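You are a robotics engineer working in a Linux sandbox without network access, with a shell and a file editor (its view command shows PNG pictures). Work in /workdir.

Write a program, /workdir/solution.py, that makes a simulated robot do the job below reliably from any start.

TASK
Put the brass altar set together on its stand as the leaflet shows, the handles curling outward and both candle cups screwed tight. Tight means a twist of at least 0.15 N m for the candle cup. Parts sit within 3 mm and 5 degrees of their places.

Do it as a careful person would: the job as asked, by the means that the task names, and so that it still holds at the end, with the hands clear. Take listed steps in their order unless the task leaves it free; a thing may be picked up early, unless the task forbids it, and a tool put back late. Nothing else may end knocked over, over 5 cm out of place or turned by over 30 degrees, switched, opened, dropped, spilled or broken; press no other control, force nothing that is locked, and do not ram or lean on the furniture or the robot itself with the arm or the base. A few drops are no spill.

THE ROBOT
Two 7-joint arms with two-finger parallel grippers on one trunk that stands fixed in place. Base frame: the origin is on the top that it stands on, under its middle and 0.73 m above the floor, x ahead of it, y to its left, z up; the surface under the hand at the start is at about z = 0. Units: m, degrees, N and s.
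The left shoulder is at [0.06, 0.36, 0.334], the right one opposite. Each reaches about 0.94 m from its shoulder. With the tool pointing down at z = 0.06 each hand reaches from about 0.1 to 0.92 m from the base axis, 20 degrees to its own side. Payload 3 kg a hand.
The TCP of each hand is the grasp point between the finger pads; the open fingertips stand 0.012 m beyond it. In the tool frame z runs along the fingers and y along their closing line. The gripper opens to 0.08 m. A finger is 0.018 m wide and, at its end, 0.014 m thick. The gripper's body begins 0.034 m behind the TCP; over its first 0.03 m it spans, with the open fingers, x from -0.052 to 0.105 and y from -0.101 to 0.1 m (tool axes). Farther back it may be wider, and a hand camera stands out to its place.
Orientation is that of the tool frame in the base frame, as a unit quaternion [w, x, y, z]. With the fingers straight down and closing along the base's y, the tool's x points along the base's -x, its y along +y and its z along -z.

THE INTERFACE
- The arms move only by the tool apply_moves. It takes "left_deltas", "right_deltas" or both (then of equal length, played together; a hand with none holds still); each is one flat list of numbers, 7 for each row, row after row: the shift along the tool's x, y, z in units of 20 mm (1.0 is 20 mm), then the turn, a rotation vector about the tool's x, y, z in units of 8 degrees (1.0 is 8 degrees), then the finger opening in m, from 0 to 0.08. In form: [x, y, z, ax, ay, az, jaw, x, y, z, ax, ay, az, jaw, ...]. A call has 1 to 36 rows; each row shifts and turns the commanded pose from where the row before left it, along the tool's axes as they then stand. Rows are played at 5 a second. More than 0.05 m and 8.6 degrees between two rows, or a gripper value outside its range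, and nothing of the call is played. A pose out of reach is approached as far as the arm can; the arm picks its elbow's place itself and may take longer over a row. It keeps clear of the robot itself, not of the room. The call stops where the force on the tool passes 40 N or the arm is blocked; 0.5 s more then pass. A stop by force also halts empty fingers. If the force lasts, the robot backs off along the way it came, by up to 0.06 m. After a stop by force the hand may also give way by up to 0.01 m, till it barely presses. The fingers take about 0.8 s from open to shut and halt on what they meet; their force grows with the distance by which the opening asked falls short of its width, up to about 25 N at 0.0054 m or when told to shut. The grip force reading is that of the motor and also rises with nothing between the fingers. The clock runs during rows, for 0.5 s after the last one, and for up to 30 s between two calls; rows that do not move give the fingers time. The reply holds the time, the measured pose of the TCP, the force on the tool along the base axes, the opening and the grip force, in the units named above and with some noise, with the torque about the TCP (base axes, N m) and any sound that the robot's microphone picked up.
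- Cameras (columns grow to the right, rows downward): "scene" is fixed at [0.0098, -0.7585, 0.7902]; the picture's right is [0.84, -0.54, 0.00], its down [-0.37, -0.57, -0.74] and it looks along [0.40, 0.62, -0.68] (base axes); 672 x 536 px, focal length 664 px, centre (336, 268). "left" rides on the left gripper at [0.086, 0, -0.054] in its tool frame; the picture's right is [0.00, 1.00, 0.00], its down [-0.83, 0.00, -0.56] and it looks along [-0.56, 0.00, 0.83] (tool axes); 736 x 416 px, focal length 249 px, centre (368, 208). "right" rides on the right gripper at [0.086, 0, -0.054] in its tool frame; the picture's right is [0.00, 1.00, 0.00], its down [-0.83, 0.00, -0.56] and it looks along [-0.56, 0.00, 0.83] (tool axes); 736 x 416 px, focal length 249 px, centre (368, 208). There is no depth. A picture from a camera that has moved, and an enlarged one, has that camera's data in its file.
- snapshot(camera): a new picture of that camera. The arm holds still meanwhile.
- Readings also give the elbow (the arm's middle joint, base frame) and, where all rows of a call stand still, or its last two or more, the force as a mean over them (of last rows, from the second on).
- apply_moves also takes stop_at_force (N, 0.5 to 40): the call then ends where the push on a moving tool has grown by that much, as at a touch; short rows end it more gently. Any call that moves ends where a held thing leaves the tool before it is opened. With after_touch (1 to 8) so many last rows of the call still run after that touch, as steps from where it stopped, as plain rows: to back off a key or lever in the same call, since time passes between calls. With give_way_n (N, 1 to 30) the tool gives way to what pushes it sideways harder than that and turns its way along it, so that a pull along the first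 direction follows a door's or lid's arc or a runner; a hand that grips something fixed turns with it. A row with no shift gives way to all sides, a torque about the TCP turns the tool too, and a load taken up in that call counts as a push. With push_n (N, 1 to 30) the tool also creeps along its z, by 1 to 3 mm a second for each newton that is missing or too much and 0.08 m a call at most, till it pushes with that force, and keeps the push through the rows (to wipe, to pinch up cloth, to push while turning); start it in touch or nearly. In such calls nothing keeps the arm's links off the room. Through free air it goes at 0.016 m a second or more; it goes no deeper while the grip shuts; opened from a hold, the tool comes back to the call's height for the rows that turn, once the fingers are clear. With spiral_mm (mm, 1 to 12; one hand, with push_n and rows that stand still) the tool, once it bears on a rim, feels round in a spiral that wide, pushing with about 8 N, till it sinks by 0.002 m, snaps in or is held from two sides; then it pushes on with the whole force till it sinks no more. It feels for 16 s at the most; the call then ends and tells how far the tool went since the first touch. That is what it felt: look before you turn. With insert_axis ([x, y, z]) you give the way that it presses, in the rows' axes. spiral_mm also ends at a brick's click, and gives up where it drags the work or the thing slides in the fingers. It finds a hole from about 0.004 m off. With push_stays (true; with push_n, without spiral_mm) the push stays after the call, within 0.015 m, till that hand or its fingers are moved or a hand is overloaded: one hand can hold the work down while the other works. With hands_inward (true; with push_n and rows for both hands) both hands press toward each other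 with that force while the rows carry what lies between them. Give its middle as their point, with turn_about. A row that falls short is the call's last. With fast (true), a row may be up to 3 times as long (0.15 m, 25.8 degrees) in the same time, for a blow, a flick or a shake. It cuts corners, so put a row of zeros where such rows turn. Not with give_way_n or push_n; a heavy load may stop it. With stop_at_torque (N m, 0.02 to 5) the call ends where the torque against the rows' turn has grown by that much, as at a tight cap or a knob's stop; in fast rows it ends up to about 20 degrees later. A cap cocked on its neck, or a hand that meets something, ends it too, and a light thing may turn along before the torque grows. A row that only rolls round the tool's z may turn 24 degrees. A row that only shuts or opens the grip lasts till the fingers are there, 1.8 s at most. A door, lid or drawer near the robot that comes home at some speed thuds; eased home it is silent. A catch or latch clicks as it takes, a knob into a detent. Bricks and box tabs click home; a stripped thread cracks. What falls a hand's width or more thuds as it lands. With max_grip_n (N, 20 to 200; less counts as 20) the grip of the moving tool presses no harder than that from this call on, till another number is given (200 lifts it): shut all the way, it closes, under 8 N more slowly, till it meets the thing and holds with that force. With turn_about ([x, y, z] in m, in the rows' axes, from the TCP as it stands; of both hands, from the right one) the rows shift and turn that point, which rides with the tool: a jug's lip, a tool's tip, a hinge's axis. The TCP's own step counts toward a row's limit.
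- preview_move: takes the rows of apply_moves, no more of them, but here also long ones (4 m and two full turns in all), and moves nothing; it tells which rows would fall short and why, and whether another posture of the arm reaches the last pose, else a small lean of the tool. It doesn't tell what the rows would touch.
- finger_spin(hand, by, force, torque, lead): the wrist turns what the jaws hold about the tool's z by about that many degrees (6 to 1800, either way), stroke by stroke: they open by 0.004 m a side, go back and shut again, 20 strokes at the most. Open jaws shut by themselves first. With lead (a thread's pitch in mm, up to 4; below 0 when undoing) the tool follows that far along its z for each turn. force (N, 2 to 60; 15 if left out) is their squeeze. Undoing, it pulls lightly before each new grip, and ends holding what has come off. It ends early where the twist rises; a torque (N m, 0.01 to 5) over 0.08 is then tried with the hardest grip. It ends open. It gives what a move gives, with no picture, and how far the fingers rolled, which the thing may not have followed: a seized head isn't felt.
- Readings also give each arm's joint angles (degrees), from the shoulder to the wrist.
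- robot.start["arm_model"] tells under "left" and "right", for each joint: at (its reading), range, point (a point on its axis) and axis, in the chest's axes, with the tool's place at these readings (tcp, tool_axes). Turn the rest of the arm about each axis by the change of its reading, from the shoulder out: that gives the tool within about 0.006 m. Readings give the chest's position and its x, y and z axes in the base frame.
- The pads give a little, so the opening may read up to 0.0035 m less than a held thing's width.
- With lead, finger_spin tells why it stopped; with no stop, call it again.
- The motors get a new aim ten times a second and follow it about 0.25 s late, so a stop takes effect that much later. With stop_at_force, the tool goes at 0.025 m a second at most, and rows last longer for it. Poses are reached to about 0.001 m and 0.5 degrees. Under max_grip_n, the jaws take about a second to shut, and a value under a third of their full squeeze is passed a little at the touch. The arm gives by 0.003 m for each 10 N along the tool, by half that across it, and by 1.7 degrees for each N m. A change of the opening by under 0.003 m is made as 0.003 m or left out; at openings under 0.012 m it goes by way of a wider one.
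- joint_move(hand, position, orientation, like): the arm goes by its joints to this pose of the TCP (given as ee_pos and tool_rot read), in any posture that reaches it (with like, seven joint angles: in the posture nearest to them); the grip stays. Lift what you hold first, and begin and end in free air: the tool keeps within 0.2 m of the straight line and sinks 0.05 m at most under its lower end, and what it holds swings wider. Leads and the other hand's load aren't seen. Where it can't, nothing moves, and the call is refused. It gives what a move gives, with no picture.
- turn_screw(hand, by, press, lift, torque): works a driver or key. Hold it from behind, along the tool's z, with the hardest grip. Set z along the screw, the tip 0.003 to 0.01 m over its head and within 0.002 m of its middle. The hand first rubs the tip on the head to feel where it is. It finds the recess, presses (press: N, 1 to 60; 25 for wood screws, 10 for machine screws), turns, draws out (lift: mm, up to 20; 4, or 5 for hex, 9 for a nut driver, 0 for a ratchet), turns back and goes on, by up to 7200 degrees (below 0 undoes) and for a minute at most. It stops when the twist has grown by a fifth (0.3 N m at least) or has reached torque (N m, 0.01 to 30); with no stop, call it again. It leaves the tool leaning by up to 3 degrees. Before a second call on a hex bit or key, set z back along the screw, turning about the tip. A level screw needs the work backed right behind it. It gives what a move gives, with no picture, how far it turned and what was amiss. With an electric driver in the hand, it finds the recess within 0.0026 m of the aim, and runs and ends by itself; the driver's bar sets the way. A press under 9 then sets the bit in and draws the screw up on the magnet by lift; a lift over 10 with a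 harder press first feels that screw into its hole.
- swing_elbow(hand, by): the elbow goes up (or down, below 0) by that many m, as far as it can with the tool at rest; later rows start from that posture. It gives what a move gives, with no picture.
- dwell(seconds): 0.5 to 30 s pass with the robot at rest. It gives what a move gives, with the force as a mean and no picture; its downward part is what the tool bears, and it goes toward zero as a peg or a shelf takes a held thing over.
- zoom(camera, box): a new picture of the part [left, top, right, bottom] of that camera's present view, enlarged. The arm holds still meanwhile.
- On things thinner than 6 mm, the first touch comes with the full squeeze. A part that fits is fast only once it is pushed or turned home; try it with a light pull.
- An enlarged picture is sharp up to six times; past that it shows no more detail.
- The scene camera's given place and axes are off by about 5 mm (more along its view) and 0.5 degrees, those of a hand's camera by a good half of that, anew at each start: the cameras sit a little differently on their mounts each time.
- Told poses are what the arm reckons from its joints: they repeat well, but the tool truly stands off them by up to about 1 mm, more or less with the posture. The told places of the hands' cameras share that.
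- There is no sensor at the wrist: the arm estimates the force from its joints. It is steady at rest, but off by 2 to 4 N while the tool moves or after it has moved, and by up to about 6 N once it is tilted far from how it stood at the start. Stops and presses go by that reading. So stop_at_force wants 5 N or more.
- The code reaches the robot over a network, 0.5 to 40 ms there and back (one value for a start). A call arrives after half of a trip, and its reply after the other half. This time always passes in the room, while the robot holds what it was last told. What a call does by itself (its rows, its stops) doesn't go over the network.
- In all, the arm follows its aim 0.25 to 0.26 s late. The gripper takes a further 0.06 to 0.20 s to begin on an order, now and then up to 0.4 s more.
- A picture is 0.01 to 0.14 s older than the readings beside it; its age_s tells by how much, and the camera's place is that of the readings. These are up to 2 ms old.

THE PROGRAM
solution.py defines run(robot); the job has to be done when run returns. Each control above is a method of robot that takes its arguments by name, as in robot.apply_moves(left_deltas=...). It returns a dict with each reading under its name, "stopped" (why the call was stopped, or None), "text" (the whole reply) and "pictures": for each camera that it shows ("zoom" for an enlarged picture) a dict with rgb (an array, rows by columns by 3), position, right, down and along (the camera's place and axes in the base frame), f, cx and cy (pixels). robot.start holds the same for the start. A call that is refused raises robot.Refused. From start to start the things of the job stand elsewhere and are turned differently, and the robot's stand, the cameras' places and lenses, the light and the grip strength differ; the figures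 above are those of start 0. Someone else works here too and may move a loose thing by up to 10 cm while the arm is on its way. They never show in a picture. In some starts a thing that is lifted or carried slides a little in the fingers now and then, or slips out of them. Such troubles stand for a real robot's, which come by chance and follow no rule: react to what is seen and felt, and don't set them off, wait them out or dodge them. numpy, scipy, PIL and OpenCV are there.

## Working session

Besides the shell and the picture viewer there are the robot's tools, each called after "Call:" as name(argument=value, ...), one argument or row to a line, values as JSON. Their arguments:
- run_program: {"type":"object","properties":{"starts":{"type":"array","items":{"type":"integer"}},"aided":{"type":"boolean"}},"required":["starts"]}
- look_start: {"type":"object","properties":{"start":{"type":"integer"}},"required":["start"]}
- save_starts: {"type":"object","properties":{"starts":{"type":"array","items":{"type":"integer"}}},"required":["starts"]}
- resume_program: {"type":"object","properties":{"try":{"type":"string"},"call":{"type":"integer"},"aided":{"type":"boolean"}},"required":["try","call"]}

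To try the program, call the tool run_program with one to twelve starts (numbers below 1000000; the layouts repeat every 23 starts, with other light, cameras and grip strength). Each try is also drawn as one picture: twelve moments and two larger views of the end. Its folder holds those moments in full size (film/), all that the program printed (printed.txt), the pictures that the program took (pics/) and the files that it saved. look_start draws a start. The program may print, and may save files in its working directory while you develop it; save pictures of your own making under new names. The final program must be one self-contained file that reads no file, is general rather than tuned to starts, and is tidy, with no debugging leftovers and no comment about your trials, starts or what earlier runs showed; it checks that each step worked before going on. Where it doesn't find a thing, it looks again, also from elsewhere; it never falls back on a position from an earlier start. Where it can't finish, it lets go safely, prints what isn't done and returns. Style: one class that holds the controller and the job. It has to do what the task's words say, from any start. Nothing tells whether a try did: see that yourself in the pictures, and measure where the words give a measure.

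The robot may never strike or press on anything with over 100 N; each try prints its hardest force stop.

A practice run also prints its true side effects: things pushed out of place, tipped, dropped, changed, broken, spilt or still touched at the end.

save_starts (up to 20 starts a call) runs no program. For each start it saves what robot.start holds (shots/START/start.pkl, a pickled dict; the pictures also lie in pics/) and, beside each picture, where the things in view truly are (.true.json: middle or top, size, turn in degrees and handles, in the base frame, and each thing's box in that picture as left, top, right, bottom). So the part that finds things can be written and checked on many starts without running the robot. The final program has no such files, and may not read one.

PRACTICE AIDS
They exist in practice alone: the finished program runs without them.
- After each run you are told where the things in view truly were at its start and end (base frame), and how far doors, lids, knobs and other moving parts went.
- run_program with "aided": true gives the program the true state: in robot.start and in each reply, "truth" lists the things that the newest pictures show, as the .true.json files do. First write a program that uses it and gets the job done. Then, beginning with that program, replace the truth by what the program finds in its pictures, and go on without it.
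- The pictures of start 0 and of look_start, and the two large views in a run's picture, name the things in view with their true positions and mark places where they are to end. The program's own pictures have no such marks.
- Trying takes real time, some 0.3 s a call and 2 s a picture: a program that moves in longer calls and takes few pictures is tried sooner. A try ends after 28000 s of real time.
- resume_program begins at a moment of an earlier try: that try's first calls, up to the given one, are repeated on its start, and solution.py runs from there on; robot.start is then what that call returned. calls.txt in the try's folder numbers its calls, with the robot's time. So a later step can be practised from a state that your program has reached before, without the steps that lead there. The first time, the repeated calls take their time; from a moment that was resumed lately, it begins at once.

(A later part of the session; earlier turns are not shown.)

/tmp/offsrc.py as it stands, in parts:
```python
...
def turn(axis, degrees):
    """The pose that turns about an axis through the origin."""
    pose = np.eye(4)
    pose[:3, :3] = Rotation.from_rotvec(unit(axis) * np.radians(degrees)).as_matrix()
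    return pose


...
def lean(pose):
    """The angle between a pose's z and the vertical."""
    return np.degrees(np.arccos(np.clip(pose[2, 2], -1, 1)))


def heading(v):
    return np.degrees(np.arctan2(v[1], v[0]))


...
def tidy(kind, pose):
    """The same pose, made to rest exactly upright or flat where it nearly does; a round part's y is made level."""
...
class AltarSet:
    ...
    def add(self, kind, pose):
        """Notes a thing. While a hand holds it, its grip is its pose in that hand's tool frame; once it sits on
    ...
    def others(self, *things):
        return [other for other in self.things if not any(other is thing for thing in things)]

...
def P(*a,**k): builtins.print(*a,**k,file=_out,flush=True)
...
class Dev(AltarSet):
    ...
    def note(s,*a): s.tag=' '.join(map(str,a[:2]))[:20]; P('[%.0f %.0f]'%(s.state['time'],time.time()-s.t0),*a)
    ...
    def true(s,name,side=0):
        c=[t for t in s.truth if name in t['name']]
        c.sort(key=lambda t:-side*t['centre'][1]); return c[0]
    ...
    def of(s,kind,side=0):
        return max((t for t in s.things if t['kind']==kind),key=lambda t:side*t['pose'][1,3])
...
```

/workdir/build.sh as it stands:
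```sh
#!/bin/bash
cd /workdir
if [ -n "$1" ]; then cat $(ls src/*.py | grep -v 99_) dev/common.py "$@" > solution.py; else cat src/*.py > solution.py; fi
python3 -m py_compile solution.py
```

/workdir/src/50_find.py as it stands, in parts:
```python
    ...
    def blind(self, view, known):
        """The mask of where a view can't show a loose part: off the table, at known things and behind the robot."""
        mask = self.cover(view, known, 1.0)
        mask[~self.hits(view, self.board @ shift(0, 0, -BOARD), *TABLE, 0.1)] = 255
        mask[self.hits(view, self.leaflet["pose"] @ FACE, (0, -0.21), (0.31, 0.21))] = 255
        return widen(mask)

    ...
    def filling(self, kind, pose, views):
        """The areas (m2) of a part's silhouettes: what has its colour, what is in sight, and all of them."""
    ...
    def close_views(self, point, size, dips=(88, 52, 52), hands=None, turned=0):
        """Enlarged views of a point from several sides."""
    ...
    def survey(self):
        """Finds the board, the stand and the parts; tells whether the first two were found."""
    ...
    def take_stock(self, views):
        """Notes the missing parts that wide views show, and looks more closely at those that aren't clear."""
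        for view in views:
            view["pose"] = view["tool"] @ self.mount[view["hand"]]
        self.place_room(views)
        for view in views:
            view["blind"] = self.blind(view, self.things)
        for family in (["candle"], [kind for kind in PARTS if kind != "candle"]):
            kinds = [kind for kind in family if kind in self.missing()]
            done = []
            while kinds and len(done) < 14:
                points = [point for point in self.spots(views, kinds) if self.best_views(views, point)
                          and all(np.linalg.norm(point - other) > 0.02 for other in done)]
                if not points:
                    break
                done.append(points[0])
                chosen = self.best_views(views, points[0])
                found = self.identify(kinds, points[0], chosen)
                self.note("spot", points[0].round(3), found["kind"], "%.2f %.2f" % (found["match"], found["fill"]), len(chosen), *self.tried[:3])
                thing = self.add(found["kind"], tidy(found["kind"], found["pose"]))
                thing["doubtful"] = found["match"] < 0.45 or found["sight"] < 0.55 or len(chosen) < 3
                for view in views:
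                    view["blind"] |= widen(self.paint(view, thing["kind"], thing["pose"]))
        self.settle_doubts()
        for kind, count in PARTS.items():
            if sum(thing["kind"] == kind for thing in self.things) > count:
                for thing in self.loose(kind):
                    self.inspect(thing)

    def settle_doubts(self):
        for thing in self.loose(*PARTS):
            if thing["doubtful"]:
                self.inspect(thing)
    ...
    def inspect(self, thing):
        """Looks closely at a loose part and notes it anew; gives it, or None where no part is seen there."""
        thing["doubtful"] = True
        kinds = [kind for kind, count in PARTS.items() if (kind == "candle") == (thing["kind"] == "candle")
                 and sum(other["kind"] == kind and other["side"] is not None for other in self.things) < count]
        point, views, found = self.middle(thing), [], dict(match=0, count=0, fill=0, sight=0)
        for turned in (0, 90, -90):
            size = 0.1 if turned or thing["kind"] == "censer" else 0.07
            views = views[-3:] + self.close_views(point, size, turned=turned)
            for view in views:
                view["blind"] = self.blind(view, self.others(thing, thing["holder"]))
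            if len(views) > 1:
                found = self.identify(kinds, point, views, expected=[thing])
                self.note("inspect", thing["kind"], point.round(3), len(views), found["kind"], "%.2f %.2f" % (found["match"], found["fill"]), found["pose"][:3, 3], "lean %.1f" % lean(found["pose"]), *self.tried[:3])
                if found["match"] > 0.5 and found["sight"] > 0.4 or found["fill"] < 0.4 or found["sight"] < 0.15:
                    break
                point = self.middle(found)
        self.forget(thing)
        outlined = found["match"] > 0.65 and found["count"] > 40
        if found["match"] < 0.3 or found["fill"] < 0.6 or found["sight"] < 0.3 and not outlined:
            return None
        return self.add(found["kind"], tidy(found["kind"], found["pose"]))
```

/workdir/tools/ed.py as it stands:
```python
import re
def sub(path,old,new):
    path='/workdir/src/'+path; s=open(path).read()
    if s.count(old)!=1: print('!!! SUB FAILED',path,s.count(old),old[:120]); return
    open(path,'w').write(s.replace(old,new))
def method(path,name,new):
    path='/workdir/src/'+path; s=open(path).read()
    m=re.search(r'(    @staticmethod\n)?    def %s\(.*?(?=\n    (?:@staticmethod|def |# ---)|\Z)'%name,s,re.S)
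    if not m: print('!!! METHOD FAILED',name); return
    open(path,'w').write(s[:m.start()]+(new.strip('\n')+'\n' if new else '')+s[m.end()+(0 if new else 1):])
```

View /workdir/pics/m1.png

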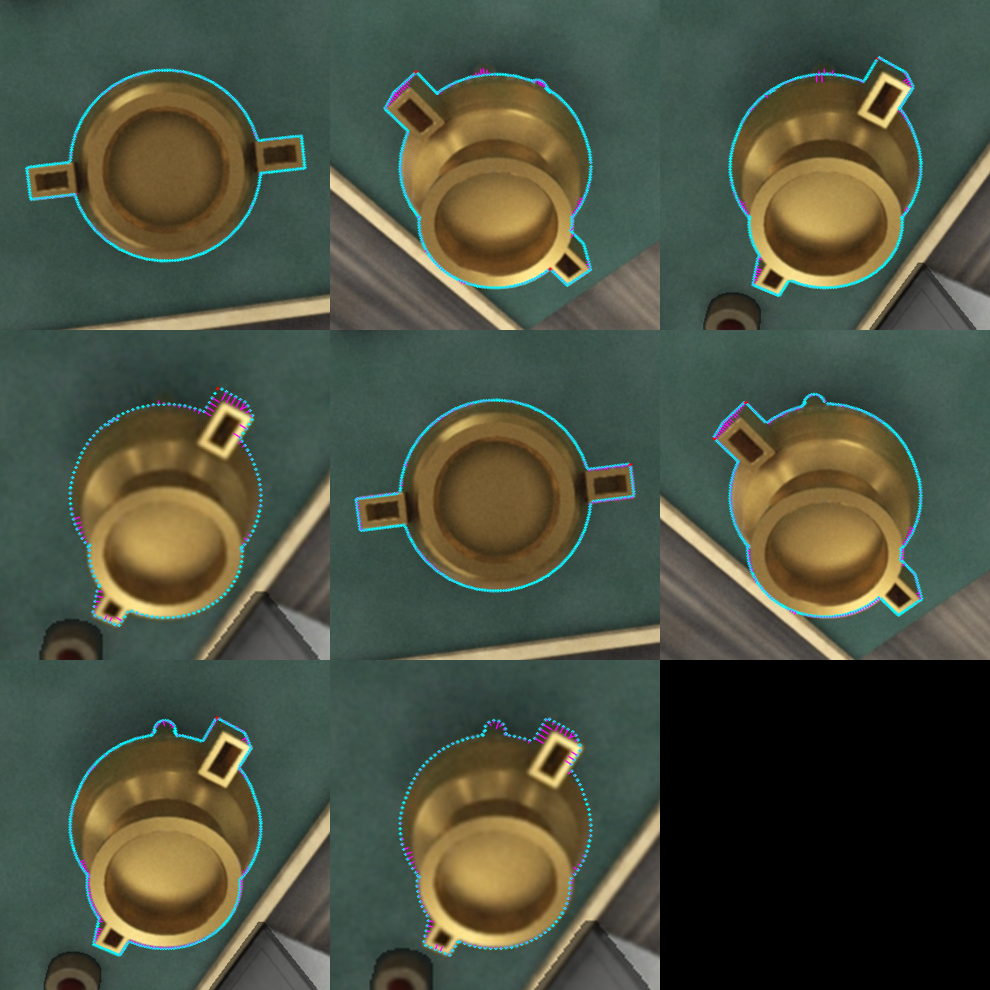

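```bash
cd /workdir && python3 - <<'E'
exec(open('/workdir/tools/ed.py').read())
sub('50_find.py','''        return self.add(found["kind"], tidy(found["kind"], found["pose"]))''','''        thing = self.add(found["kind"], tidy(found["kind"], found["pose"]))
        if thing["kind"] == "censer" and lean(thing["pose"]) < 15:
            self.settle_heading(thing)
        return thing

    def settle_heading(self, censer):
        """Tells from low views of its legs which way round a censer stands, since its body is alike both ways."""
        views = self.close_views(censer["pose"][:3, 3] + 0.02 * Z, 0.06, (25, 25))
        for view in views:
            view["blind"] = self.blind(view, self.others(censer))
        poses = censer["pose"], censer["pose"] @ turn(Z, 180)
        self.note("heading", len(views), [round(1e6 * self.filling("censer", pose, views) @ (2, -1, 0)) for pose in poses], "%.0f" % heading(poses[0][:3, 0]))
        censer["pose"] = max(poses, key=lambda pose: self.filling("censer", pose, views) @ (2, -1, 0))''')
E
cat > dev/e45.py <<'E'
def job(b):
    b.survey()
    for i in range(2):
        th=b.inspect(b.of('censer'))
        P('RESULT %.0f'%heading(th['pose'][:3,0]),'true',b.true('brass censer')['yaw']+90)
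E
./build.sh dev/e45.py
```

```text
(no output)
```

Call:
run_program(
  starts=[129,126,124],
  aided=true,
)

```text
start 129: the program ran to its end; ended at 266 s after 168 calls; force stops 0; side effects: none; picture: runs/045_start129/film.png
truly, at the start (base frame, m): brass censer middle [0.441, 0.401, 0.064], turned 89.0 degrees; censer handle middle [0.45, 0.176, 0.049], turned 90.0 degrees; censer handle middle [0.45, 0.013, 0.049], turned -90.0 degrees; candlestick stem middle [0.287, 0.509, 0.045], turned -131.0 degrees; drip pan middle [0.312, 0.345, 0.021], turned 71.0 degrees; red candle middle [0.45, 0.255, 0.05], turned -90.0 degrees; candlestick stem middle [0.462, -0.14, 0.045], turned 134.0 degrees; drip pan middle [0.36, -0.135, 0.021], turned 115.0 degrees; red candle middle [0.45, -0.065, 0.05], turned -90.0 degrees; candle cup middle [0.365, 0.549, 0.014], turned 111.0 degrees; candle cup middle [0.405, -0.366, 0.014], turned -78.0 degrees; altar set leaflet middle [0.641, 0.128, 0.133], turned -90.0 degrees; rosewood stand middle [0.335, 0.095, 0.085], turned -90.0 degrees; felt board middle [0.375, 0.095, 0.014], turned -90.0 degrees
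truly, at the end (base frame, m): brass censer middle [0.441, 0.401, 0.064], turned 89.0 degrees; censer handle middle [0.45, 0.176, 0.049], turned 90.0 degrees; censer handle middle [0.45, 0.013, 0.049], turned -90.0 degrees; censer lid middle [0.231, -0.139, 0.04], turned 5.0 degrees; candlestick stem middle [0.287, 0.509, 0.045], turned -131.0 degrees; drip pan middle [0.312, 0.345, 0.021], turned 71.0 degrees; red candle middle [0.45, 0.255, 0.05], turned -90.0 degrees; candle cup middle [0.365, 0.549, 0.014], turned 111.0 degrees; candle cup middle [0.405, -0.366, 0.014], turned -78.0 degrees; kumquat middle [0.31, 0.78, 0.105], turned -93.0 degrees; lime middle [0.23, 0.78, 0.111], turned -80.0 degrees; sponge middle [0.25, 0.87, 0.106]; felt board middle [0.375, 0.095, 0.014], turned -90.0 degrees; rosewood stand middle [0.335, 0.095, 0.085], turned -90.0 degrees; altar set leaflet middle [0.641, 0.128, 0.133], turned -90.0 degrees

start 126: the program ran to its end; ended at 221 s after 136 calls; force stops 0; side effects: none; picture: runs/045_start126/film.png
truly, at the start (base frame, m): brass censer middle [0.393, 0.342, 0.064], turned -153.0 degrees; censer handle middle [0.45, 0.176, 0.049], turned 90.0 degrees; censer handle middle [0.45, 0.013, 0.049], turned -90.0 degrees; censer lid middle [0.295, -0.125, 0.04], turned 65.0 degrees; candlestick stem middle [0.248, 0.279, 0.045], turned 154.0 degrees; drip pan middle [0.314, 0.535, 0.017], turned 51.0 degrees; red candle middle [0.45, 0.255, 0.05], turned -90.0 degrees; candlestick stem middle [0.397, -0.156, 0.045], turned 30.0 degrees; drip pan middle [0.467, -0.228, 0.021], turned 180.0 degrees; red candle middle [0.45, -0.065, 0.05], turned -90.0 degrees; candle cup middle [0.477, 0.47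, 0.026], turned 63.0 degrees; candle cup middle [0.462, -0.132, 0.026], turned -142.0 degrees; altar set leaflet middle [0.64, 0.095, 0.133], turned -90.0 degrees; herb spinner crank middle [0.503, 0.835, 0.248], turned to -0.0 degrees (shut 0.0, open 360.0); kumquat middle [0.31, 0.78, 0.105], turned -93.0 degrees; rosewood stand middle [0.335, 0.095, 0.085], turned -90.0 degrees
truly, at the end (base frame, m): brass censer middle [0.393, 0.342, 0.064], turned -153.0 degrees; censer handle middle [0.45, 0.176, 0.049], turned 90.0 degrees; censer handle middle [0.45, 0.013, 0.049], turned -90.0 degrees; censer lid middle [0.295, -0.125, 0.04], turned 65.0 degrees; candlestick stem middle [0.248, 0.279, 0.045], turned 154.0 degrees; drip pan middle [0.314, 0.535, 0.017], turned 51.0 degrees; red candle middle [0.45, 0.255, 0.05], turned -90.0 degrees; candlestick stem middle [0.397, -0.156, 0.045], turned 30.0 degrees; drip pan middle [0.467, -0.228, 0.021], turned 180.0 degrees; red candle middle [0.45, -0.065, 0.05], turned -90.0 degrees; candle cup middle [0.477, 0.47, 0.026], turned 63.0 degrees; candle cup middle [0.462, -0.132, 0.026], turned -142.0 degrees; kumquat middle [0.31, 0.78, 0.105], turned -93.0 degrees; lime middle [0.23, 0.78, 0.111], turned -80.0 degrees; rosewood stand middle [0.335, 0.095, 0.085], turned -90.0 degrees; felt board middle [0.375, 0.095, 0.014], turned -90.0 degrees
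truly, parts that move: herb spinner crank turns from 0 (shut) to 360 (open) degrees: -0 at the start, -0 to -0 on the way, -0 at the end

start 124: the program ran to its end; ended at 184 s after 116 calls; force stops 0; side effects: none; picture: runs/045_start124/film.png
truly, at the start (base frame, m): brass censer middle [0.473, 0.27, 0.064], turned -90.0 degrees; censer handle middle [0.45, 0.077, 0.049], turned 90.0 degrees; censer handle middle [0.45, -0.087, 0.049], turned -90.0 degrees; censer lid middle [0.353, -0.391, 0.04], turned -97.0 degrees; candlestick stem middle [0.33, 0.215, 0.045], turned -90.0 degrees; drip pan middle [0.279, 0.289, 0.021], turned -35.0 degrees; red candle middle [0.45, 0.155, 0.05], turned -90.0 degrees; candlestick stem middle [0.357, -0.298, 0.045], turned -30.0 degrees; drip pan middle [0.476, -0.231, 0.021], turned 171.0 degrees; red candle middle [0.45, -0.165, 0.05], turned -90.0 degrees; candle cup middle [0.419, 0.386, 0.026], turned 58.0 degrees; candle cup middle [0.44, -0.384, 0.026], turned -124.0 degrees; altar set leaflet middle [0.64, -0.005, 0.133], turned -90.0 degrees; felt board middle [0.375, -0.005, 0.014], turned -90.0 degrees; rosewood stand middle [0.335, -0.005, 0.085], turned -90.0 degrees
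truly, at the end (base frame, m): brass censer middle [0.473, 0.27, 0.064], turned -90.0 degrees; censer handle middle [0.45, 0.077, 0.049], turned 90.0 degrees; censer handle middle [0.45, -0.087, 0.049], turned -90.0 degrees; censer lid middle [0.353, -0.391, 0.04], turned -97.0 degrees; candlestick stem middle [0.33, 0.215, 0.045], turned -90.0 degrees; drip pan middle [0.279, 0.289, 0.021], turned -35.0 degrees; red candle middle [0.45, 0.155, 0.05], turned -90.0 degrees; candlestick stem middle [0.357, -0.298, 0.045], turned -30.0 degrees; drip pan middle [0.476, -0.231, 0.021], turned 171.0 degrees; red candle middle [0.45, -0.165, 0.05], turned -90.0 degrees; candle cup middle [0.419, 0.386, 0.026], turned 58.0 degrees; candle cup middle [0.44, -0.384, 0.026], turned -124.0 degrees; rosewood stand middle [0.335, -0.005, 0.085], turned -90.0 degrees; felt board middle [0.375, -0.005, 0.014], turned -90.0 degrees; altar set leaflet middle [0.64, -0.005, 0.133], turned -90.0 degrees
truly, parts that move: herb spinner crank turns from 0 (shut) to 360 (open) degrees: -0 at the start, -0 to -0 on the way, -0 at the end
```

```bash
cd /workdir && cp final_v2.py solution.py; grep -h "heading\|RESULT" runs/045_*/out.txt
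```

```text
[163 192] heading 2 [8264, 6325] 0
RESULT 0 true 0.0
[183 212] heading 2 [12147, 10145] 0
RESULT 0 true 0.0
[180 212] heading 2 [9175, 6844] -63
RESULT -63 true -63.0
[220 245] heading 2 [9472, 6551] -63
RESULT -63 true -63.0
[236 265] heading 2 [9007, 6548] 179
RESULT 179 true 179.0
[265 288] heading 2 [9032, 6576] 179
RESULT 179 true 179.0
```

```bash
cd /workdir && for s in 124 125 132 133; do echo "== $s"; grep -v "\] \(spot\|measure\|plan\)" runs/044_start$s/out.txt | grep -B3 -A1 "LOST\|not there\|\] gone" | cut -c1-135 | grep -v "^--" | head -22; done
```

```text
== 124
[360 810] approach stem right 0 open 0.041999999999999996 cost 0.0
[367 816] at grip None [-0.394  0.183  0.184]
[371 822] lifted right [0.33  0.215 0.12 ] F [-0.3, -0.8, -1.1] w 0.0 q [ 62  31   4 108  -3  41 -53] stopped in row 4 (right hand): th
[371 822] LOST stem
[382 834] askew? 0.06 445 [-0.178 -4.819 15.202] lean 11.2 fill 0.11
[382 834] not there stem
[425 876] inspect stem [0.329 0.215 0.045] 3 stem 0.55 0.82 [0.33  0.215 0.012] lean 0.4 stem0 1368/0.55/0.97 stem0 1368/0.55/0.97 cup1
== 125
[322 761] in hand lid 0.65 135 foot [ 0.062 -0.044  0.116] [0.004 0.006 0.003] w 0.0183
[322 761] carry 0.3
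[323 764] travel stopped: stopped (right hand): the held thing left the tool; the commanded pose is now the measured one
[323 764] LOST lid
[333 777] askew? 0.06 172 [ 0.217  0.514 -2.712] lean 0.4 fill 0.00
[333 777] not there lid
[374 820] inspect lid [ 0.324 -0.34   0.029] 3 lid 0.91 0.91 [ 0.348 -0.34   0.042] lean 118.6 lid119 1876/0.91/1.00 lid119 1877/0.91/1
[413 865] in hand lid 0.83 161 foot [ 0.021  0.314 -0.562] [ 0.     0.013 -0.007] w 0.054
[413 865] carry 0.7
[422 877] travel stopped: stopped (left hand): the held thing left the tool; the commanded pose is now the measured one
[422 877] LOST lid
[435 891] askew? 0.11 220 [1.538 5.753 3.322] lean 9.0 fill 0.00
[435 891] not there lid
[476 937] inspect lid [0.452 0.338 0.04 ] 3 lid 0.95 0.88 [0.452 0.337 0.011] lean 0.8 lid1 2587/0.95/1.00 lid1 2588/0.95/1.00 lid1 258
== 132
[349 778] approach lid right 30 open 0.037 cost 0.0
[358 789] inspect lid [ 0.286 -0.113  0.04 ] 3 cup 0.02 0.21 [ 0.312 -0.134  0.027] lean 91.9 cup92 -872/0.02/1.00 lid0 -3390/0.00/1.00
[368 800] askew? 0.03 232 [0.189 5.379 3.649] lean 8.4 fill 0.00
[368 800] not there lid
[407 839] inspect lid [ 0.345 -0.186  0.039] 3 lid 0.93 0.88 [ 0.344 -0.183  0.012] lean 0.7 lid1 2582/0.93/1.00 lid1 2581/0.93/1.00 li
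== 133
[335 786] seat lid 0 [0.408 0.857 0.034] lean 0.1
[335 786] ======= stem 1
[347 799] inspect stem [ 0.245 -0.077  0.045] 3 stem 0.68 0.82 [ 0.245 -0.077  0.012] lean 0.4 stem0 1345/0.68/1.00 stem0 1345/0.68/1.0
[347 801] gone candle [ 0.45  -0.165  0.05 ] 0.13615419710163684
[358 811] inspect candle [ 0.45  -0.165  0.05 ] 3 candle 0.97 0.76 [ 0.45  -0.166  0.012] lean 0.4 candle0 533/0.97/1.00 candle0 531/0.
```

```bash
cd /workdir && python3 tools/final.py && cp solution.py final_v3.py && diff final_v2.py final_v3.py | head -120; awk 'length>120' solution.py | wc -l; python3 -m pyflakes solution.py 2>&1 | head
```

```text
1825 lines
219c219
<     tilt = 0 if tilt < 2.5 else 180 if tilt > 177.5 else tilt
---
>     tilt = 0 if tilt < 2.5 or kind == "stand" else 180 if tilt > 177.5 else tilt
502a503
>         self.bumps += any(words in (reply.get("stopped") or "") for words in ("passed its limit", "was blocked"))
586d586
<                     self.bumps += "left the tool" not in reply["stopped"]
1045c1045
<         if len(close) < 3 or found["match"] < 0.65:
---
>         if len(close) < 3 or found["match"] < 0.65 or apart(found["mount"], np.eye(4))[1] > 1:
1181c1181,1192
<         return self.add(found["kind"], tidy(found["kind"], found["pose"]))
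---
>         thing = self.add(found["kind"], tidy(found["kind"], found["pose"]))
>         if thing["kind"] == "censer" and lean(thing["pose"]) < 15:
>             self.settle_heading(thing)
>         return thing
> 
>     def settle_heading(self, censer):
>         """Tells from low views of its legs which way round a censer stands, since its body is alike both ways."""
>         views = self.close_views(censer["pose"][:3, 3] + 0.02 * Z, 0.06, (25, 25))
>         for view in views:
>             view["blind"] = self.blind(view, self.others(censer))
>         poses = censer["pose"], censer["pose"] @ turn(Z, 180)
>         censer["pose"] = max(poses, key=lambda pose: self.filling("censer", pose, views) @ (2, -1, 0))
1413a1425,1432
>     def lift(self, hand, rise):
>         """Raises the hand, gently at first; tells whether it did, or stopped because its part is caught."""
>         start = self.tool(hand)
>         if "force" in (self.slide(hand, shift(0, 0, 0.012) @ start, stride=0.003, stop_at_force=12) or ""):
>             return False
>         self.slide(hand, shift(0, 0, max(rise, 0.012)) @ start, stride=0.01)
>         return True
> 
1417c1436,1437
<         if self.grasp(thing, station, ways) is None:
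---
>         opening = self.grasp(thing, station, ways)
>         if opening is None:
1420,1421c1440,1443
<         self.slide(hand, shift(0, 0, rise) @ self.tool(hand), stride=0.01)
<         if self.holds_well(hand):
---
>         if not self.lift(hand, rise):
>             self.bumps += 1
>             self.let_go(thing, opening)
>         elif self.holds_well(hand):
1606c1628
<                     break
---
>                     return height < min(0.6 * depth, 0.006)
1634c1656,1657
<             if self.push_home(thing, goal):
---
>             above = (goal @ inverse(thing["grip"]))[2, 3] + rise
>             if self.push_home(thing, goal) or not self.lift(hand, above - self.tool(hand)[2, 3]) and self.holds(hand):
1637,1638d1659
<             above = (goal @ inverse(thing["grip"]) - self.tool(hand))[2, 3] + rise
<             self.slide(hand, shift(0, 0, above) @ self.tool(hand), stride=0.01)
0
python3.13: No module named pyflakes
```

Call:
run_program(
  starts=[135,136,137,138,139,140,141,142,143,144,145,146],
  aided=false,
)

```text
start 135: the program ran to its end; ended at 1026 s after 676 calls; force stops 0; side effects: none; picture: runs/046_start135/film.png
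truly, at the start (base frame, m): brass censer middle [0.434, 0.393, 0.064], turned 14.0 degrees; censer handle middle [0.45, 0.177, 0.049], turned 90.0 degrees; censer handle middle [0.45, 0.013, 0.049], turned -90.0 degrees; censer lid middle [0.265, -0.145, 0.04], turned -138.0 degrees; candlestick stem middle [0.305, 0.483, 0.045], turned 175.0 degrees; drip pan middle [0.233, 0.339, 0.021], turned -81.0 degrees; red candle middle [0.45, 0.255, 0.05], turned -90.0 degrees; candlestick stem middle [0.464, -0.324, 0.045], turned -130.0 degrees; drip pan middle [0.434, -0.141, 0.021], turned 155.0 degrees; red candle middle [0.45, -0.065, 0.05], turned -90.0 degrees; candle cup middle [0.557, 0.392, 0.014], turned 76.0 degrees; candle cup middle [0.379, -0.375, 0.014], turned -101.0 degrees; altar set leaflet middle [0.64, 0.095, 0.133], turned -90.0 degrees; rosewood stand middle [0.335, 0.095, 0.085], turned -90.0 degrees; felt board middle [0.375, 0.095, 0.014], turned -90.0 degrees
truly, at the end (base frame, m): brass censer middle [0.335, 0.095, 0.081], turned -90.0 degrees; censer handle middle [0.336, 0.148, 0.13], turned 90.0 degrees; censer handle middle [0.335, 0.043, 0.13], turned -90.0 degrees; censer lid middle [0.334, 0.095, 0.152], turned -123.0 degrees; candlestick stem middle [0.335, 0.217, 0.097], turned 154.0 degrees; drip pan middle [0.334, 0.217, 0.139], turned -70.0 degrees; red candle middle [0.334, 0.217, 0.201], turned -90.0 degrees; candlestick stem middle [0.335, -0.028, 0.097], turned -131.0 degrees; drip pan middle [0.335, -0.027, 0.139], turned 170.0 degrees; red candle middle [0.334, -0.027, 0.201], turned -90.0 degrees; candle cup middle [0.335, 0.217, 0.164], turned -81.0 degrees; candle cup middle [0.335, -0.027, 0.164], turned 120.0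 degrees; lime middle [0.23, 0.78, 0.111], turned -80.0 degrees
truly, parts that move: herb spinner crank turns from 0 (shut) to 360 (open) degrees: -0 at the start, -0 to -0 on the way, -0 at the end
The altar set is assembled.

start 136: the program ran to its end; ended at 1116 s after 712 calls; force stops 0; side effects: none; picture: runs/046_start136/film.png
truly, at the start (base frame, m): brass censer middle [0.628, 0.518, 0.042], turned 111.0 degrees; censer handle middle [0.45, 0.226, 0.049], turned 90.0 degrees; censer handle middle [0.45, 0.063, 0.049], turned -90.0 degrees; censer lid middle [0.326, -0.15, 0.04], turned 167.0 degrees; candlestick stem middle [0.294, 0.353, 0.045], turned -94.0 degrees; drip pan middle [0.25, 0.439, 0.021], turned -120.0 degrees; red candle middle [0.45, 0.305, 0.05], turned -90.0 degrees; candlestick stem middle [0.482, -0.215, 0.045], turned 81.0 degrees; drip pan middle [0.459, -0.293, 0.017], turned 71.0 degrees; red candle middle [0.45, -0.015, 0.05], turned -90.0 degrees; candle cup middle [0.456, 0.603, 0.018], turned 95.0 degrees; candle cup middle [0.39, -0.147, 0.026], turned 88.0 degrees; altar set leaflet middle [0.64, 0.145, 0.133], turned -90.0 degrees; felt board middle [0.375, 0.145, 0.014], turned -90.0 degrees; rosewood stand middle [0.335, 0.145, 0.085], turned -90.0 degrees
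truly, at the end (base frame, m): brass censer middle [0.336, 0.144, 0.081], turned -90.0 degrees; censer handle middle [0.336, 0.196, 0.13], turned 90.0 degrees; censer handle middle [0.335, 0.092, 0.13], turned -90.0 degrees; censer lid middle [0.335, 0.144, 0.152], turned -178.0 degrees; candlestick stem middle [0.335, 0.267, 0.097], turned -104.0 degrees; drip pan middle [0.335, 0.267, 0.139], turned -105.0 degrees; red candle middle [0.336, 0.266, 0.201], turned -60.0 degrees; candlestick stem middle [0.336, 0.023, 0.097], turned 80.0 degrees; drip pan middle [0.336, 0.022, 0.139], turned -77.0 degrees; red candle middle [0.335, 0.023, 0.201], turned -90.0 degrees; candle cup middle [0.336, 0.267, 0.164], turned -90.0 degrees; candle cup middle [0.335, 0.023, 0.164], turned -22.0 degrees
The altar set is assembled.

start 137: the program ran to its end; ended at 1055 s after 701 calls; force stops 0; side effects: none; picture: runs/046_start137/film.png
truly, at the start (base frame, m): brass censer middle [0.453, 0.255, 0.064], turned 148.0 degrees; censer handle middle [0.45, 0.077, 0.049], turned 90.0 degrees; censer handle middle [0.45, -0.087, 0.049], turned -90.0 degrees; censer lid middle [0.32, -0.412, 0.04], turned 78.0 degrees; candlestick stem middle [0.321, 0.27, 0.045], turned -14.0 degrees; drip pan middle [0.32, 0.369, 0.021], turned 25.0 degrees; red candle middle [0.45, 0.155, 0.05], turned -90.0 degrees; candlestick stem middle [0.492, -0.378, 0.045], turned -16.0 degrees; drip pan middle [0.452, -0.454, 0.011], turned -78.0 degrees; red candle middle [0.45, -0.165, 0.05], turned -90.0 degrees; candle cup middle [0.45, 0.364, 0.026], turned -157.0 degrees; candle cup middle [0.408, -0.249, 0.026], turned -126.0 degrees; altar set leaflet middle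 [0.641, -0.001, 0.133], turned -90.0 degrees; felt board middle [0.375, -0.005, 0.014], turned -90.0 degrees; rosewood stand middle [0.335, -0.005, 0.085], turned -90.0 degrees
truly, at the end (base frame, m): brass censer middle [0.334, -0.006, 0.081], turned -90.0 degrees; censer handle middle [0.334, 0.047, 0.13], turned 90.0 degrees; censer handle middle [0.334, -0.058, 0.13], turned -90.0 degrees; censer lid middle [0.333, -0.006, 0.152], turned 136.0 degrees; candlestick stem middle [0.334, 0.117, 0.097], turned -8.0 degrees; drip pan middle [0.335, 0.116, 0.139], turned 84.0 degrees; red candle middle [0.335, 0.117, 0.201], turned -105.0 degrees; candlestick stem middle [0.334, -0.128, 0.097], turned -30.0 degrees; drip pan middle [0.334, -0.127, 0.139], turned -106.0 degrees; red candle middle [0.333, -0.128, 0.201], turned -91.0 degrees; candle cup middle [0.335, 0.117, 0.164], turned -11.0 degrees; candle cup middle [0.334, -0.127, 0.164], turned -47.0 degrees
truly, parts that move: herb spinner crank turns from 0 (shut) to 360 (open) degrees: -0 at the start, -0 to -0 on the way, -0 at the end
The altar set is assembled.

start 138: the program ran to its end; ended at 1267 s after 809 calls; force stops 0; side effects: none; picture: runs/046_start138/film.png
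truly, at the start (base frame, m): brass censer middle [0.631, 0.329, 0.042], turned 97.0 degrees; censer handle middle [0.45, 0.076, 0.049], turned 90.0 degrees; censer handle middle [0.45, -0.087, 0.049], turned -90.0 degrees; censer lid middle [0.284, -0.397, 0.04], turned 67.0 degrees; drip pan middle [0.255, 0.259, 0.021], turned 28.0 degrees; red candle middle [0.45, 0.155, 0.05], turned -90.0 degrees; candlestick stem middle [0.464, -0.512, 0.015], turned 0.0 degrees; drip pan middle [0.423, -0.371, 0.021], turned -177.0 degrees; red candle middle [0.45, -0.165, 0.05], turned -90.0 degrees; candle cup middle [0.399, 0.235, 0.026], turned 43.0 degrees; candle cup middle [0.503, -0.286, 0.026], turned 39.0 degrees; altar set leaflet middle [0.64, -0.005, 0.133], turned -90.0 degrees; felt board middle [0.375, -0.005, 0.014], turned -90.0 degrees
truly, at the end (base frame, m): brass censer middle [0.335, -0.004, 0.081], turned -90.0 degrees; censer handle middle [0.335, 0.048, 0.13], turned 90.0 degrees; censer handle middle [0.335, -0.057, 0.13], turned -90.0 degrees; censer lid middle [0.334, -0.004, 0.152], turned 126.0 degrees; candlestick stem middle [0.335, 0.117, 0.097], turned -104.0 degrees; drip pan middle [0.334, 0.118, 0.139], turned -15.0 degrees; red candle middle [0.334, 0.117, 0.201], turned -105.0 degrees; candlestick stem middle [0.334, -0.127, 0.097], turned -157.0 degrees; drip pan middle [0.334, -0.127, 0.139], turned -177.0 degrees; red candle middle [0.334, -0.127, 0.201], turned -90.0 degrees; candle cup middle [0.335, 0.117, 0.164], turned 45.0 degrees; candle cup middle [0.335, -0.127, 0.164], turned -34.0 degrees; lime middle [0.23, 0.68, 0.111], turned -80.0 degrees; kumquat middle [0.31, 0.68, 0.105], turned -93.0 degrees; sponge middle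 [0.25, 0.77, 0.106]
truly, parts that move: herb spinner crank turns from 0 (shut) to 360 (open) degrees: -0 at the start, -0 to -0 on the way, -0 at the end
The altar set is assembled.

start 139: the program ran to its end; ended at 1147 s after 744 calls; force stops 0; side effects: none; picture: runs/046_start139/film.png
truly, at the start (base frame, m): brass censer middle [0.618, 0.36, 0.042], turned -113.0 degrees; censer handle middle [0.45, 0.176, 0.049], turned 90.0 degrees; censer handle middle [0.45, 0.013, 0.049], turned -90.0 degrees; censer lid middle [0.31, -0.148, 0.04], turned -54.0 degrees; candlestick stem middle [0.343, 0.299, 0.045], turned 64.0 degrees; drip pan middle [0.291, 0.387, 0.021], turned -136.0 degrees; red candle middle [0.45, 0.255, 0.05], turned -90.0 degrees; candlestick stem middle [0.41, -0.393, 0.015], turned -1.0 degrees; drip pan middle [0.383, -0.24, 0.021], turned -104.0 degrees; red candle middle [0.45, -0.065, 0.05], turned -90.0 degrees; candle cup middle [0.419, 0.4, 0.026], turned 4.0 degrees; candle cup middle [0.438, -0.364, 0.014], turned -152.0 degrees; altar set leaflet middle [0.643, 0.083, 0.133], turned -90.0 degrees; rosewood stand middle [0.335, 0.095, 0.085], turned -90.0 degrees; felt board middle [0.375, 0.095, 0.014], turned -90.0 degrees
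truly, at the end (base frame, m): brass censer middle [0.334, 0.096, 0.081], turned -90.0 degrees; censer handle middle [0.334, 0.148, 0.13], turned 90.0 degrees; censer handle middle [0.335, 0.043, 0.13], turned -90.0 degrees; censer lid middle [0.334, 0.096, 0.152], turned -39.0 degrees; candlestick stem middle [0.334, 0.217, 0.097], turned 82.0 degrees; drip pan middle [0.335, 0.217, 0.139], turned -107.0 degrees; red candle middle [0.335, 0.217, 0.201], turned -74.0 degrees; candlestick stem middle [0.335, -0.027, 0.097], turned -98.0 degrees; drip pan middle [0.334, -0.027, 0.139], turned -120.0 degrees; red candle middle [0.334, -0.026, 0.201], turned -75.0 degrees; candle cup middle [0.335, 0.217, 0.164], turned 43.0 degrees; candle cup middle [0.335, -0.027, 0.164], turned 93.0 degrees
The altar set is assembled.

start 140: the program ran to its end; ended at 1070 s after 712 calls; force stops 0; side effects: none; picture: runs/046_start140/film.png
truly, at the start (base frame, m): brass censer middle [0.47, 0.395, 0.064], turned -90.0 degrees; censer handle middle [0.45, 0.077, 0.049], turned 90.0 degrees; censer handle middle [0.45, -0.087, 0.049], turned -90.0 degrees; censer lid middle [0.324, -0.409, 0.04], turned 94.0 degrees; candlestick stem middle [0.297, 0.39, 0.045], turned 129.0 degrees; drip pan middle [0.25, 0.284, 0.021], turned 105.0 degrees; red candle middle [0.45, 0.155, 0.05], turned -90.0 degrees; candlestick stem middle [0.483, -0.232, 0.045], turned -15.0 degrees; drip pan middle [0.407, -0.402, 0.021], turned 98.0 degrees; red candle middle [0.45, -0.165, 0.05], turned -90.0 degrees; candle cup middle [0.387, 0.412, 0.026], turned -170.0 degrees; candle cup middle [0.39, -0.254, 0.026], turned 43.0 degrees; altar set leaflet middle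 [0.64, -0.005, 0.133], turned -90.0 degrees; felt board middle [0.375, -0.005, 0.014], turned -90.0 degrees
truly, at the end (base frame, m): brass censer middle [0.334, -0.004, 0.081], turned -90.0 degrees; censer handle middle [0.334, 0.048, 0.13], turned 90.0 degrees; censer handle middle [0.334, -0.057, 0.13], turned -90.0 degrees; censer lid middle [0.333, -0.005, 0.152], turned 155.0 degrees; candlestick stem middle [0.334, 0.117, 0.097], turned 159.0 degrees; drip pan middle [0.335, 0.117, 0.139], turned 60.0 degrees; red candle middle [0.334, 0.117, 0.201], turned -105.0 degrees; candlestick stem middle [0.335, -0.127, 0.097], turned -31.0 degrees; drip pan middle [0.335, -0.127, 0.139], turned 144.0 degrees; red candle middle [0.335, -0.126, 0.201], turned -90.0 degrees; candle cup middle [0.334, 0.117, 0.164], turned -54.0 degrees; candle cup middle [0.335, -0.127, 0.164], turned -29.0 degrees; herb spinner crank middle [0.503, 0.735, 0.248], turned to -0.0 degrees (shut 0.0, open 360.0); lime middle [0.23, 0.68, 0.111], turned -80.0 degrees; kumquat middle [0.31, 0.68, 0.105], turned -93.0 degrees; sponge middle [0.25, 0.77, 0.106]
truly, parts that move: herb spinner crank turns from 0 (shut) to 360 (open) degrees: -0 at the start, -0 to -0 on the way, -0 at the end
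The altar set is assembled.

start 141: the program ran to its end; ended at 1164 s after 750 calls; force stops 0; side effects: none; picture: runs/046_start141/film.png
truly, at the start (base frame, m): brass censer middle [0.374, 0.522, 0.064], turned -158.0 degrees; censer handle middle [0.4, 0.226, 0.049], turned 90.0 degrees; censer handle middle [0.4, 0.063, 0.049], turned -90.0 degrees; censer lid middle [0.219, -0.101, 0.04], turned 70.0 degrees; candlestick stem middle [0.216, 0.373, 0.045], turned -78.0 degrees; drip pan middle [0.242, 0.509, 0.021], turned -84.0 degrees; red candle middle [0.4, 0.305, 0.05], turned -90.0 degrees; candlestick stem middle [0.403, -0.251, 0.045], turned 43.0 degrees; drip pan middle [0.426, -0.13, 0.021], turned -80.0 degrees; red candle middle [0.4, -0.015, 0.05], turned -90.0 degrees; candle cup middle [0.344, 0.4, 0.026], turned -49.0 degrees; candle cup middle [0.454, -0.191, 0.026], turned -24.0 degrees; altar set leaflet middle [0.592, 0.127, 0.133], turned -90.0 degrees; felt board middle [0.325, 0.145, 0.014], turned -90.0 degrees; rosewood stand middle [0.285, 0.145, 0.085], turned -90.0 degrees
truly, at the end (base frame, m): brass censer middle [0.285, 0.145, 0.081], turned -91.0 degrees; censer handle middle [0.285, 0.197, 0.13], turned 90.0 degrees; censer handle middle [0.284, 0.092, 0.13], turned -91.0 degrees; censer lid middle [0.284, 0.144, 0.152], turned 70.0 degrees; candlestick stem middle [0.285, 0.266, 0.097], turned -67.0 degrees; drip pan middle [0.285, 0.267, 0.139], turned -104.0 degrees; red candle middle [0.286, 0.267, 0.201], turned -98.0 degrees; candlestick stem middle [0.286, 0.023, 0.097], turned -157.0 degrees; drip pan middle [0.285, 0.023, 0.139], turned -65.0 degrees; red candle middle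 [0.285, 0.023, 0.201], turned -75.0 degrees; candle cup middle [0.285, 0.267, 0.164], turned 38.0 degrees; candle cup middle [0.285, 0.023, 0.164], turned -56.0 degrees
The altar set is assembled.

start 142: the program ran to its end; ended at 1000 s after 670 calls; force stops 0; side effects: none; picture: runs/046_start142/film.png
truly, at the start (base frame, m): brass censer middle [0.475, 0.351, 0.064], turned 122.0 degrees; censer handle middle [0.45, 0.077, 0.049], turned 90.0 degrees; censer handle middle [0.45, -0.087, 0.049], turned -90.0 degrees; censer lid middle [0.327, -0.373, 0.04], turned -134.0 degrees; candlestick stem middle [0.234, -0.011, 0.045], turned -174.0 degrees; drip pan middle [0.325, 0.382, 0.021], turned -176.0 degrees; red candle middle [0.45, 0.155, 0.05], turned -90.0 degrees; candlestick stem middle [0.506, -0.353, 0.045], turned -87.0 degrees; drip pan middle [0.432, -0.387, 0.021], turned -96.0 degrees; red candle middle [0.45, -0.165, 0.05], turned -90.0 degrees; candle cup middle [0.379, 0.255, 0.026], turned -109.0 degrees; candle cup middle [0.396, -0.229, 0.026], turned 61.0 degrees; altar set leaflet middle [0.64, -0.005, 0.133], turned -90.0 degrees
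truly, at the end (base frame, m): brass censer middle [0.335, -0.005, 0.081], turned -90.0 degrees; censer handle middle [0.335, 0.047, 0.13], turned 90.0 degrees; censer handle middle [0.335, -0.058, 0.13], turned -90.0 degrees; censer lid middle [0.334, -0.005, 0.152], turned -74.0 degrees; candlestick stem middle [0.336, 0.117, 0.097], turned 172.0 degrees; drip pan middle [0.336, 0.117, 0.139], turned -116.0 degrees; red candle middle [0.336, 0.117, 0.201], turned -105.0 degrees; candlestick stem middle [0.334, -0.127, 0.097], turned -94.0 degrees; drip pan middle [0.335, -0.127, 0.139], turned -56.0 degrees; red candle middle [0.336, -0.127, 0.201], turned -90.0 degrees; candle cup middle [0.335, 0.117, 0.164], turned 2.0 degrees; candle cup middle [0.335, -0.127, 0.164], turned -29.0 degrees
truly, parts that move: herb spinner crank turns from 0 (shut) to 360 (open) degrees: -0 at the start, -0 to -0 on the way, -0 at the end; spinner basket turns from 0 (shut) to 360 (open) degrees: -0 at the start, -0 to -0 on the way, -0 at the end
The altar set is assembled.

start 143: the program ran to its end; ended at 1211 s after 800 calls; force stops 0; side effects: none; picture: runs/046_start143/film.png
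truly, at the start (base frame, m): brass censer middle [0.672, 0.336, 0.042], turned 70.0 degrees; censer handle middle [0.45, 0.126, 0.049], turned 90.0 degrees; censer handle middle [0.45, -0.037, 0.049], turned -90.0 degrees; censer lid middle [0.343, -0.175, 0.04], turned -24.0 degrees; candlestick stem middle [0.349, 0.293, 0.045], turned -137.0 degrees; drip pan middle [0.285, 0.423, 0.021], turned -140.0 degrees; red candle middle [0.45, 0.205, 0.05], turned -90.0 degrees; candlestick stem middle [0.483, -0.184, 0.045], turned 122.0 degrees; drip pan middle [0.403, -0.314, 0.021], turned 123.0 degrees; red candle middle [0.45, -0.115, 0.05], turned -90.0 degrees; candle cup middle [0.464, 0.458, 0.026], turned 68.0 degrees; candle cup middle [0.484, -0.346, 0.026], turned -85.0 degrees; altar set leaflet middle [0.64, 0.045, 0.133], turned -90.0 degrees; rosewood stand middle [0.335, 0.045, 0.085], turned -90.0 degrees; felt board middle [0.375, 0.045, 0.014], turned -90.0 degrees
truly, at the end (base frame, m): brass censer middle [0.334, 0.045, 0.081], turned -90.0 degrees; censer handle middle [0.333, 0.097, 0.13], turned 90.0 degrees; censer handle middle [0.334, -0.008, 0.13], turned -90.0 degrees; censer lid middle [0.333, 0.045, 0.152], turned -10.0 degrees; candlestick stem middle [0.334, 0.167, 0.097], turned -112.0 degrees; drip pan middle [0.335, 0.167, 0.139], turned -126.0 degrees; red candle middle [0.335, 0.167, 0.201], turned -106.0 degrees; candlestick stem middle [0.334, -0.077, 0.097], turned 128.0 degrees; drip pan middle [0.334, -0.077, 0.139], turned 122.0 degrees; red candle middle [0.334, -0.077, 0.201], turned -90.0 degrees; candle cup middle [0.335, 0.167, 0.164], turned 14.0 degrees; candle cup middle [0.334, -0.077, 0.164], turned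 8.0 degrees
The altar set is assembled.

start 144: the program ran to its end; ended at 1041 s after 694 calls; force stops 0; side effects: none; picture: runs/046_start144/film.png
truly, at the start (base frame, m): brass censer middle [0.473, 0.27, 0.064], turned -90.0 degrees; censer handle middle [0.45, 0.076, 0.049], turned 90.0 degrees; censer handle middle [0.45, -0.087, 0.049], turned -90.0 degrees; censer lid middle [0.327, -0.407, 0.04], turned -41.0 degrees; candlestick stem middle [0.241, -0.106, 0.045], turned -76.0 degrees; red candle middle [0.45, 0.155, 0.05], turned -90.0 degrees; candlestick stem middle [0.481, -0.429, 0.045], turned 40.0 degrees; drip pan middle [0.501, -0.337, 0.022], turned -23.0 degrees; red candle middle [0.45, -0.165, 0.05], turned -90.0 degrees; candle cup middle [0.399, 0.258, 0.026], turned -32.0 degrees; candle cup middle [0.511, -0.266, 0.026], turned -80.0 degrees; altar set leaflet middle [0.64, -0.005, 0.133], turned -90.0 degrees; felt board middle [0.375, -0.005, 0.014], turned -90.0 degrees; rosewood stand middle [0.335, -0.005, 0.085], turned -90.0 degrees
truly, at the end (base frame, m): brass censer middle [0.334, -0.006, 0.081], turned -90.0 degrees; censer handle middle [0.335, 0.047, 0.13], turned 90.0 degrees; censer handle middle [0.334, -0.058, 0.13], turned -90.0 degrees; censer lid middle [0.335, -0.006, 0.152], turned 19.0 degrees; candlestick stem middle [0.334, 0.117, 0.097], turned -52.0 degrees; drip pan middle [0.334, 0.116, 0.139], turned 99.0 degrees; red candle middle [0.334, 0.117, 0.201], turned -105.0 degrees; candlestick stem middle [0.334, -0.128, 0.097], turned 49.0 degrees; drip pan middle [0.334, -0.127, 0.139], turned 5.0 degrees; red candle middle [0.334, -0.127, 0.201], turned -90.0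 degrees; candle cup middle [0.334, 0.117, 0.164], turned 48.0 degrees; candle cup middle [0.334, -0.127, 0.164], turned -39.0 degrees; herb spinner crank middle [0.503, 0.735, 0.248], turned to -0.0 degrees (shut 0.0, open 360.0)
truly, parts that move: herb spinner crank turns from 0 (shut) to 360 (open) degrees: -0 at the start, -0 to -0 on the way, -0 at the end; spinner basket turns from 0 (shut) to 360 (open) degrees: -0 at the start, -0 to -0 on the way, -0 at the end
The altar set is assembled.

start 145: the program ran to its end; ended at 1238 s after 777 calls; force stops 0; side effects: none; picture: runs/046_start145/film.png
truly, at the start (base frame, m): brass censer middle [0.44, 0.338, 0.064], turned 93.0 degrees; censer handle middle [0.45, 0.176, 0.049], turned 90.0 degrees; censer handle middle [0.45, 0.013, 0.049], turned -90.0 degrees; censer lid middle [0.279, -0.126, 0.04], turned -147.0 degrees; candlestick stem middle [0.233, 0.382, 0.045], turned -73.0 degrees; drip pan middle [0.326, 0.481, 0.021], turned -13.0 degrees; red candle middle [0.45, 0.255, 0.05], turned -90.0 degrees; candlestick stem middle [0.623, -0.152, 0.015], turned 86.0 degrees; drip pan middle [0.505, -0.294, 0.022], turned 22.0 degrees; red candle middle [0.45, -0.065, 0.05], turned -90.0 degrees; candle cup middle [0.432, 0.478, 0.026], turned 7.0 degrees; candle cup middle [0.432, -0.199, 0.026], turned -11.0 degrees; altar set leaflet middle [0.643, 0.09, 0.133], turned -91.0 degrees; felt board middle [0.375, 0.095, 0.014], turned -90.0 degrees; rosewood stand middle [0.335, 0.095, 0.085], turned -90.0 degrees
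truly, at the end (base frame, m): brass censer middle [0.337, 0.093, 0.081], turned -88.0 degrees; censer handle middle [0.335, 0.145, 0.13], turned 92.0 degrees; censer handle middle [0.338, 0.041, 0.13], turned -88.0 degrees; censer lid middle [0.337, 0.093, 0.152], turned -130.0 degrees; candlestick stem middle [0.333, 0.215, 0.097], turned -34.0 degrees; drip pan middle [0.334, 0.215, 0.139], turned -102.0 degrees; red candle middle [0.334, 0.216, 0.201], turned -74.0 degrees; candlestick stem middle [0.342, -0.029, 0.097], turned -171.0 degrees; drip pan middle [0.341, -0.028, 0.139], turned -5.0 degrees; red candle middle [0.341, -0.028, 0.201], turned -149.0 degrees; candle cup middle [0.334, 0.215, 0.164], turned 20.0 degrees; candle cup middle [0.341, -0.028, 0.164], turned -74.0 degrees
truly, parts that move: herb spinner crank turns from 0 (shut) to 360 (open) degrees: -0 at the start, -0 to -0 on the way, -0 at the end
The altar set is assembled.

start 146: the program ran to its end; ended at 1409 s after 952 calls; force stops 0; side effects: none; picture: runs/046_start146/film.png
truly, at the start (base frame, m): brass censer middle [0.369, 0.686, 0.042], turned 140.0 degrees; censer handle middle [0.4, 0.226, 0.049], turned 90.0 degrees; censer handle middle [0.4, 0.063, 0.049], turned -90.0 degrees; candlestick stem middle [0.188, 0.461, 0.045], turned 78.0 degrees; drip pan middle [0.222, 0.376, 0.021], turned -89.0 degrees; red candle middle [0.4, 0.305, 0.05], turned -90.0 degrees; candlestick stem middle [0.317, -0.157, 0.045], turned -141.0 degrees; drip pan middle [0.455, -0.226, 0.022], turned 54.0 degrees; red candle middle [0.4, -0.015, 0.05], turned -90.0 degrees; candle cup middle [0.415, 0.521, 0.026], turned -85.0 degrees; candle cup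 middle [0.365, -0.256, 0.026], turned 18.0 degrees; altar set leaflet middle [0.593, 0.115, 0.133], turned -90.0 degrees; herb spinner crank middle [0.453, 0.885, 0.248], turned to -0.0 degrees (shut 0.0, open 360.0); felt board middle [0.325, 0.145, 0.014], turned -90.0 degrees; rosewood stand middle [0.285, 0.145, 0.085], turned -90.0 degrees; kumquat middle [0.26, 0.83, 0.105], turned -93.0 degrees
truly, at the end (base frame, m): brass censer middle [0.285, 0.144, 0.081], turned -90.0 degrees; censer handle middle [0.285, 0.196, 0.13], turned 90.0 degrees; censer handle middle [0.285, 0.092, 0.13], turned -89.0 degrees; censer lid middle [0.285, 0.144, 0.152], turned 155.0 degrees; candlestick stem middle [0.285, 0.266, 0.097], turned 62.0 degrees; drip pan middle [0.285, 0.266, 0.139], turned -89.0 degrees; red candle middle [0.285, 0.267, 0.201], turned -105.0 degrees; candlestick stem middle [0.286, 0.022, 0.097], turned -67.0 degrees; drip pan middle [0.286, 0.022, 0.139], turned 102.0 degrees; red candle middle [0.285, 0.023, 0.201], turned 67.0 degrees; candle cup middle [0.285, 0.267, 0.164], turned -18.0 degrees; candle cup middle [0.285, 0.023, 0.164], turned -93.0 degrees; kumquat middle [0.26, 0.83, 0.105], turned -93.0 degrees
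truly, parts that move: herb spinner crank turns from 0 (shut) to 360 (open) degrees: -0 at the start, -0 to -0 on the way, -0 at the end
The altar set is assembled.
```

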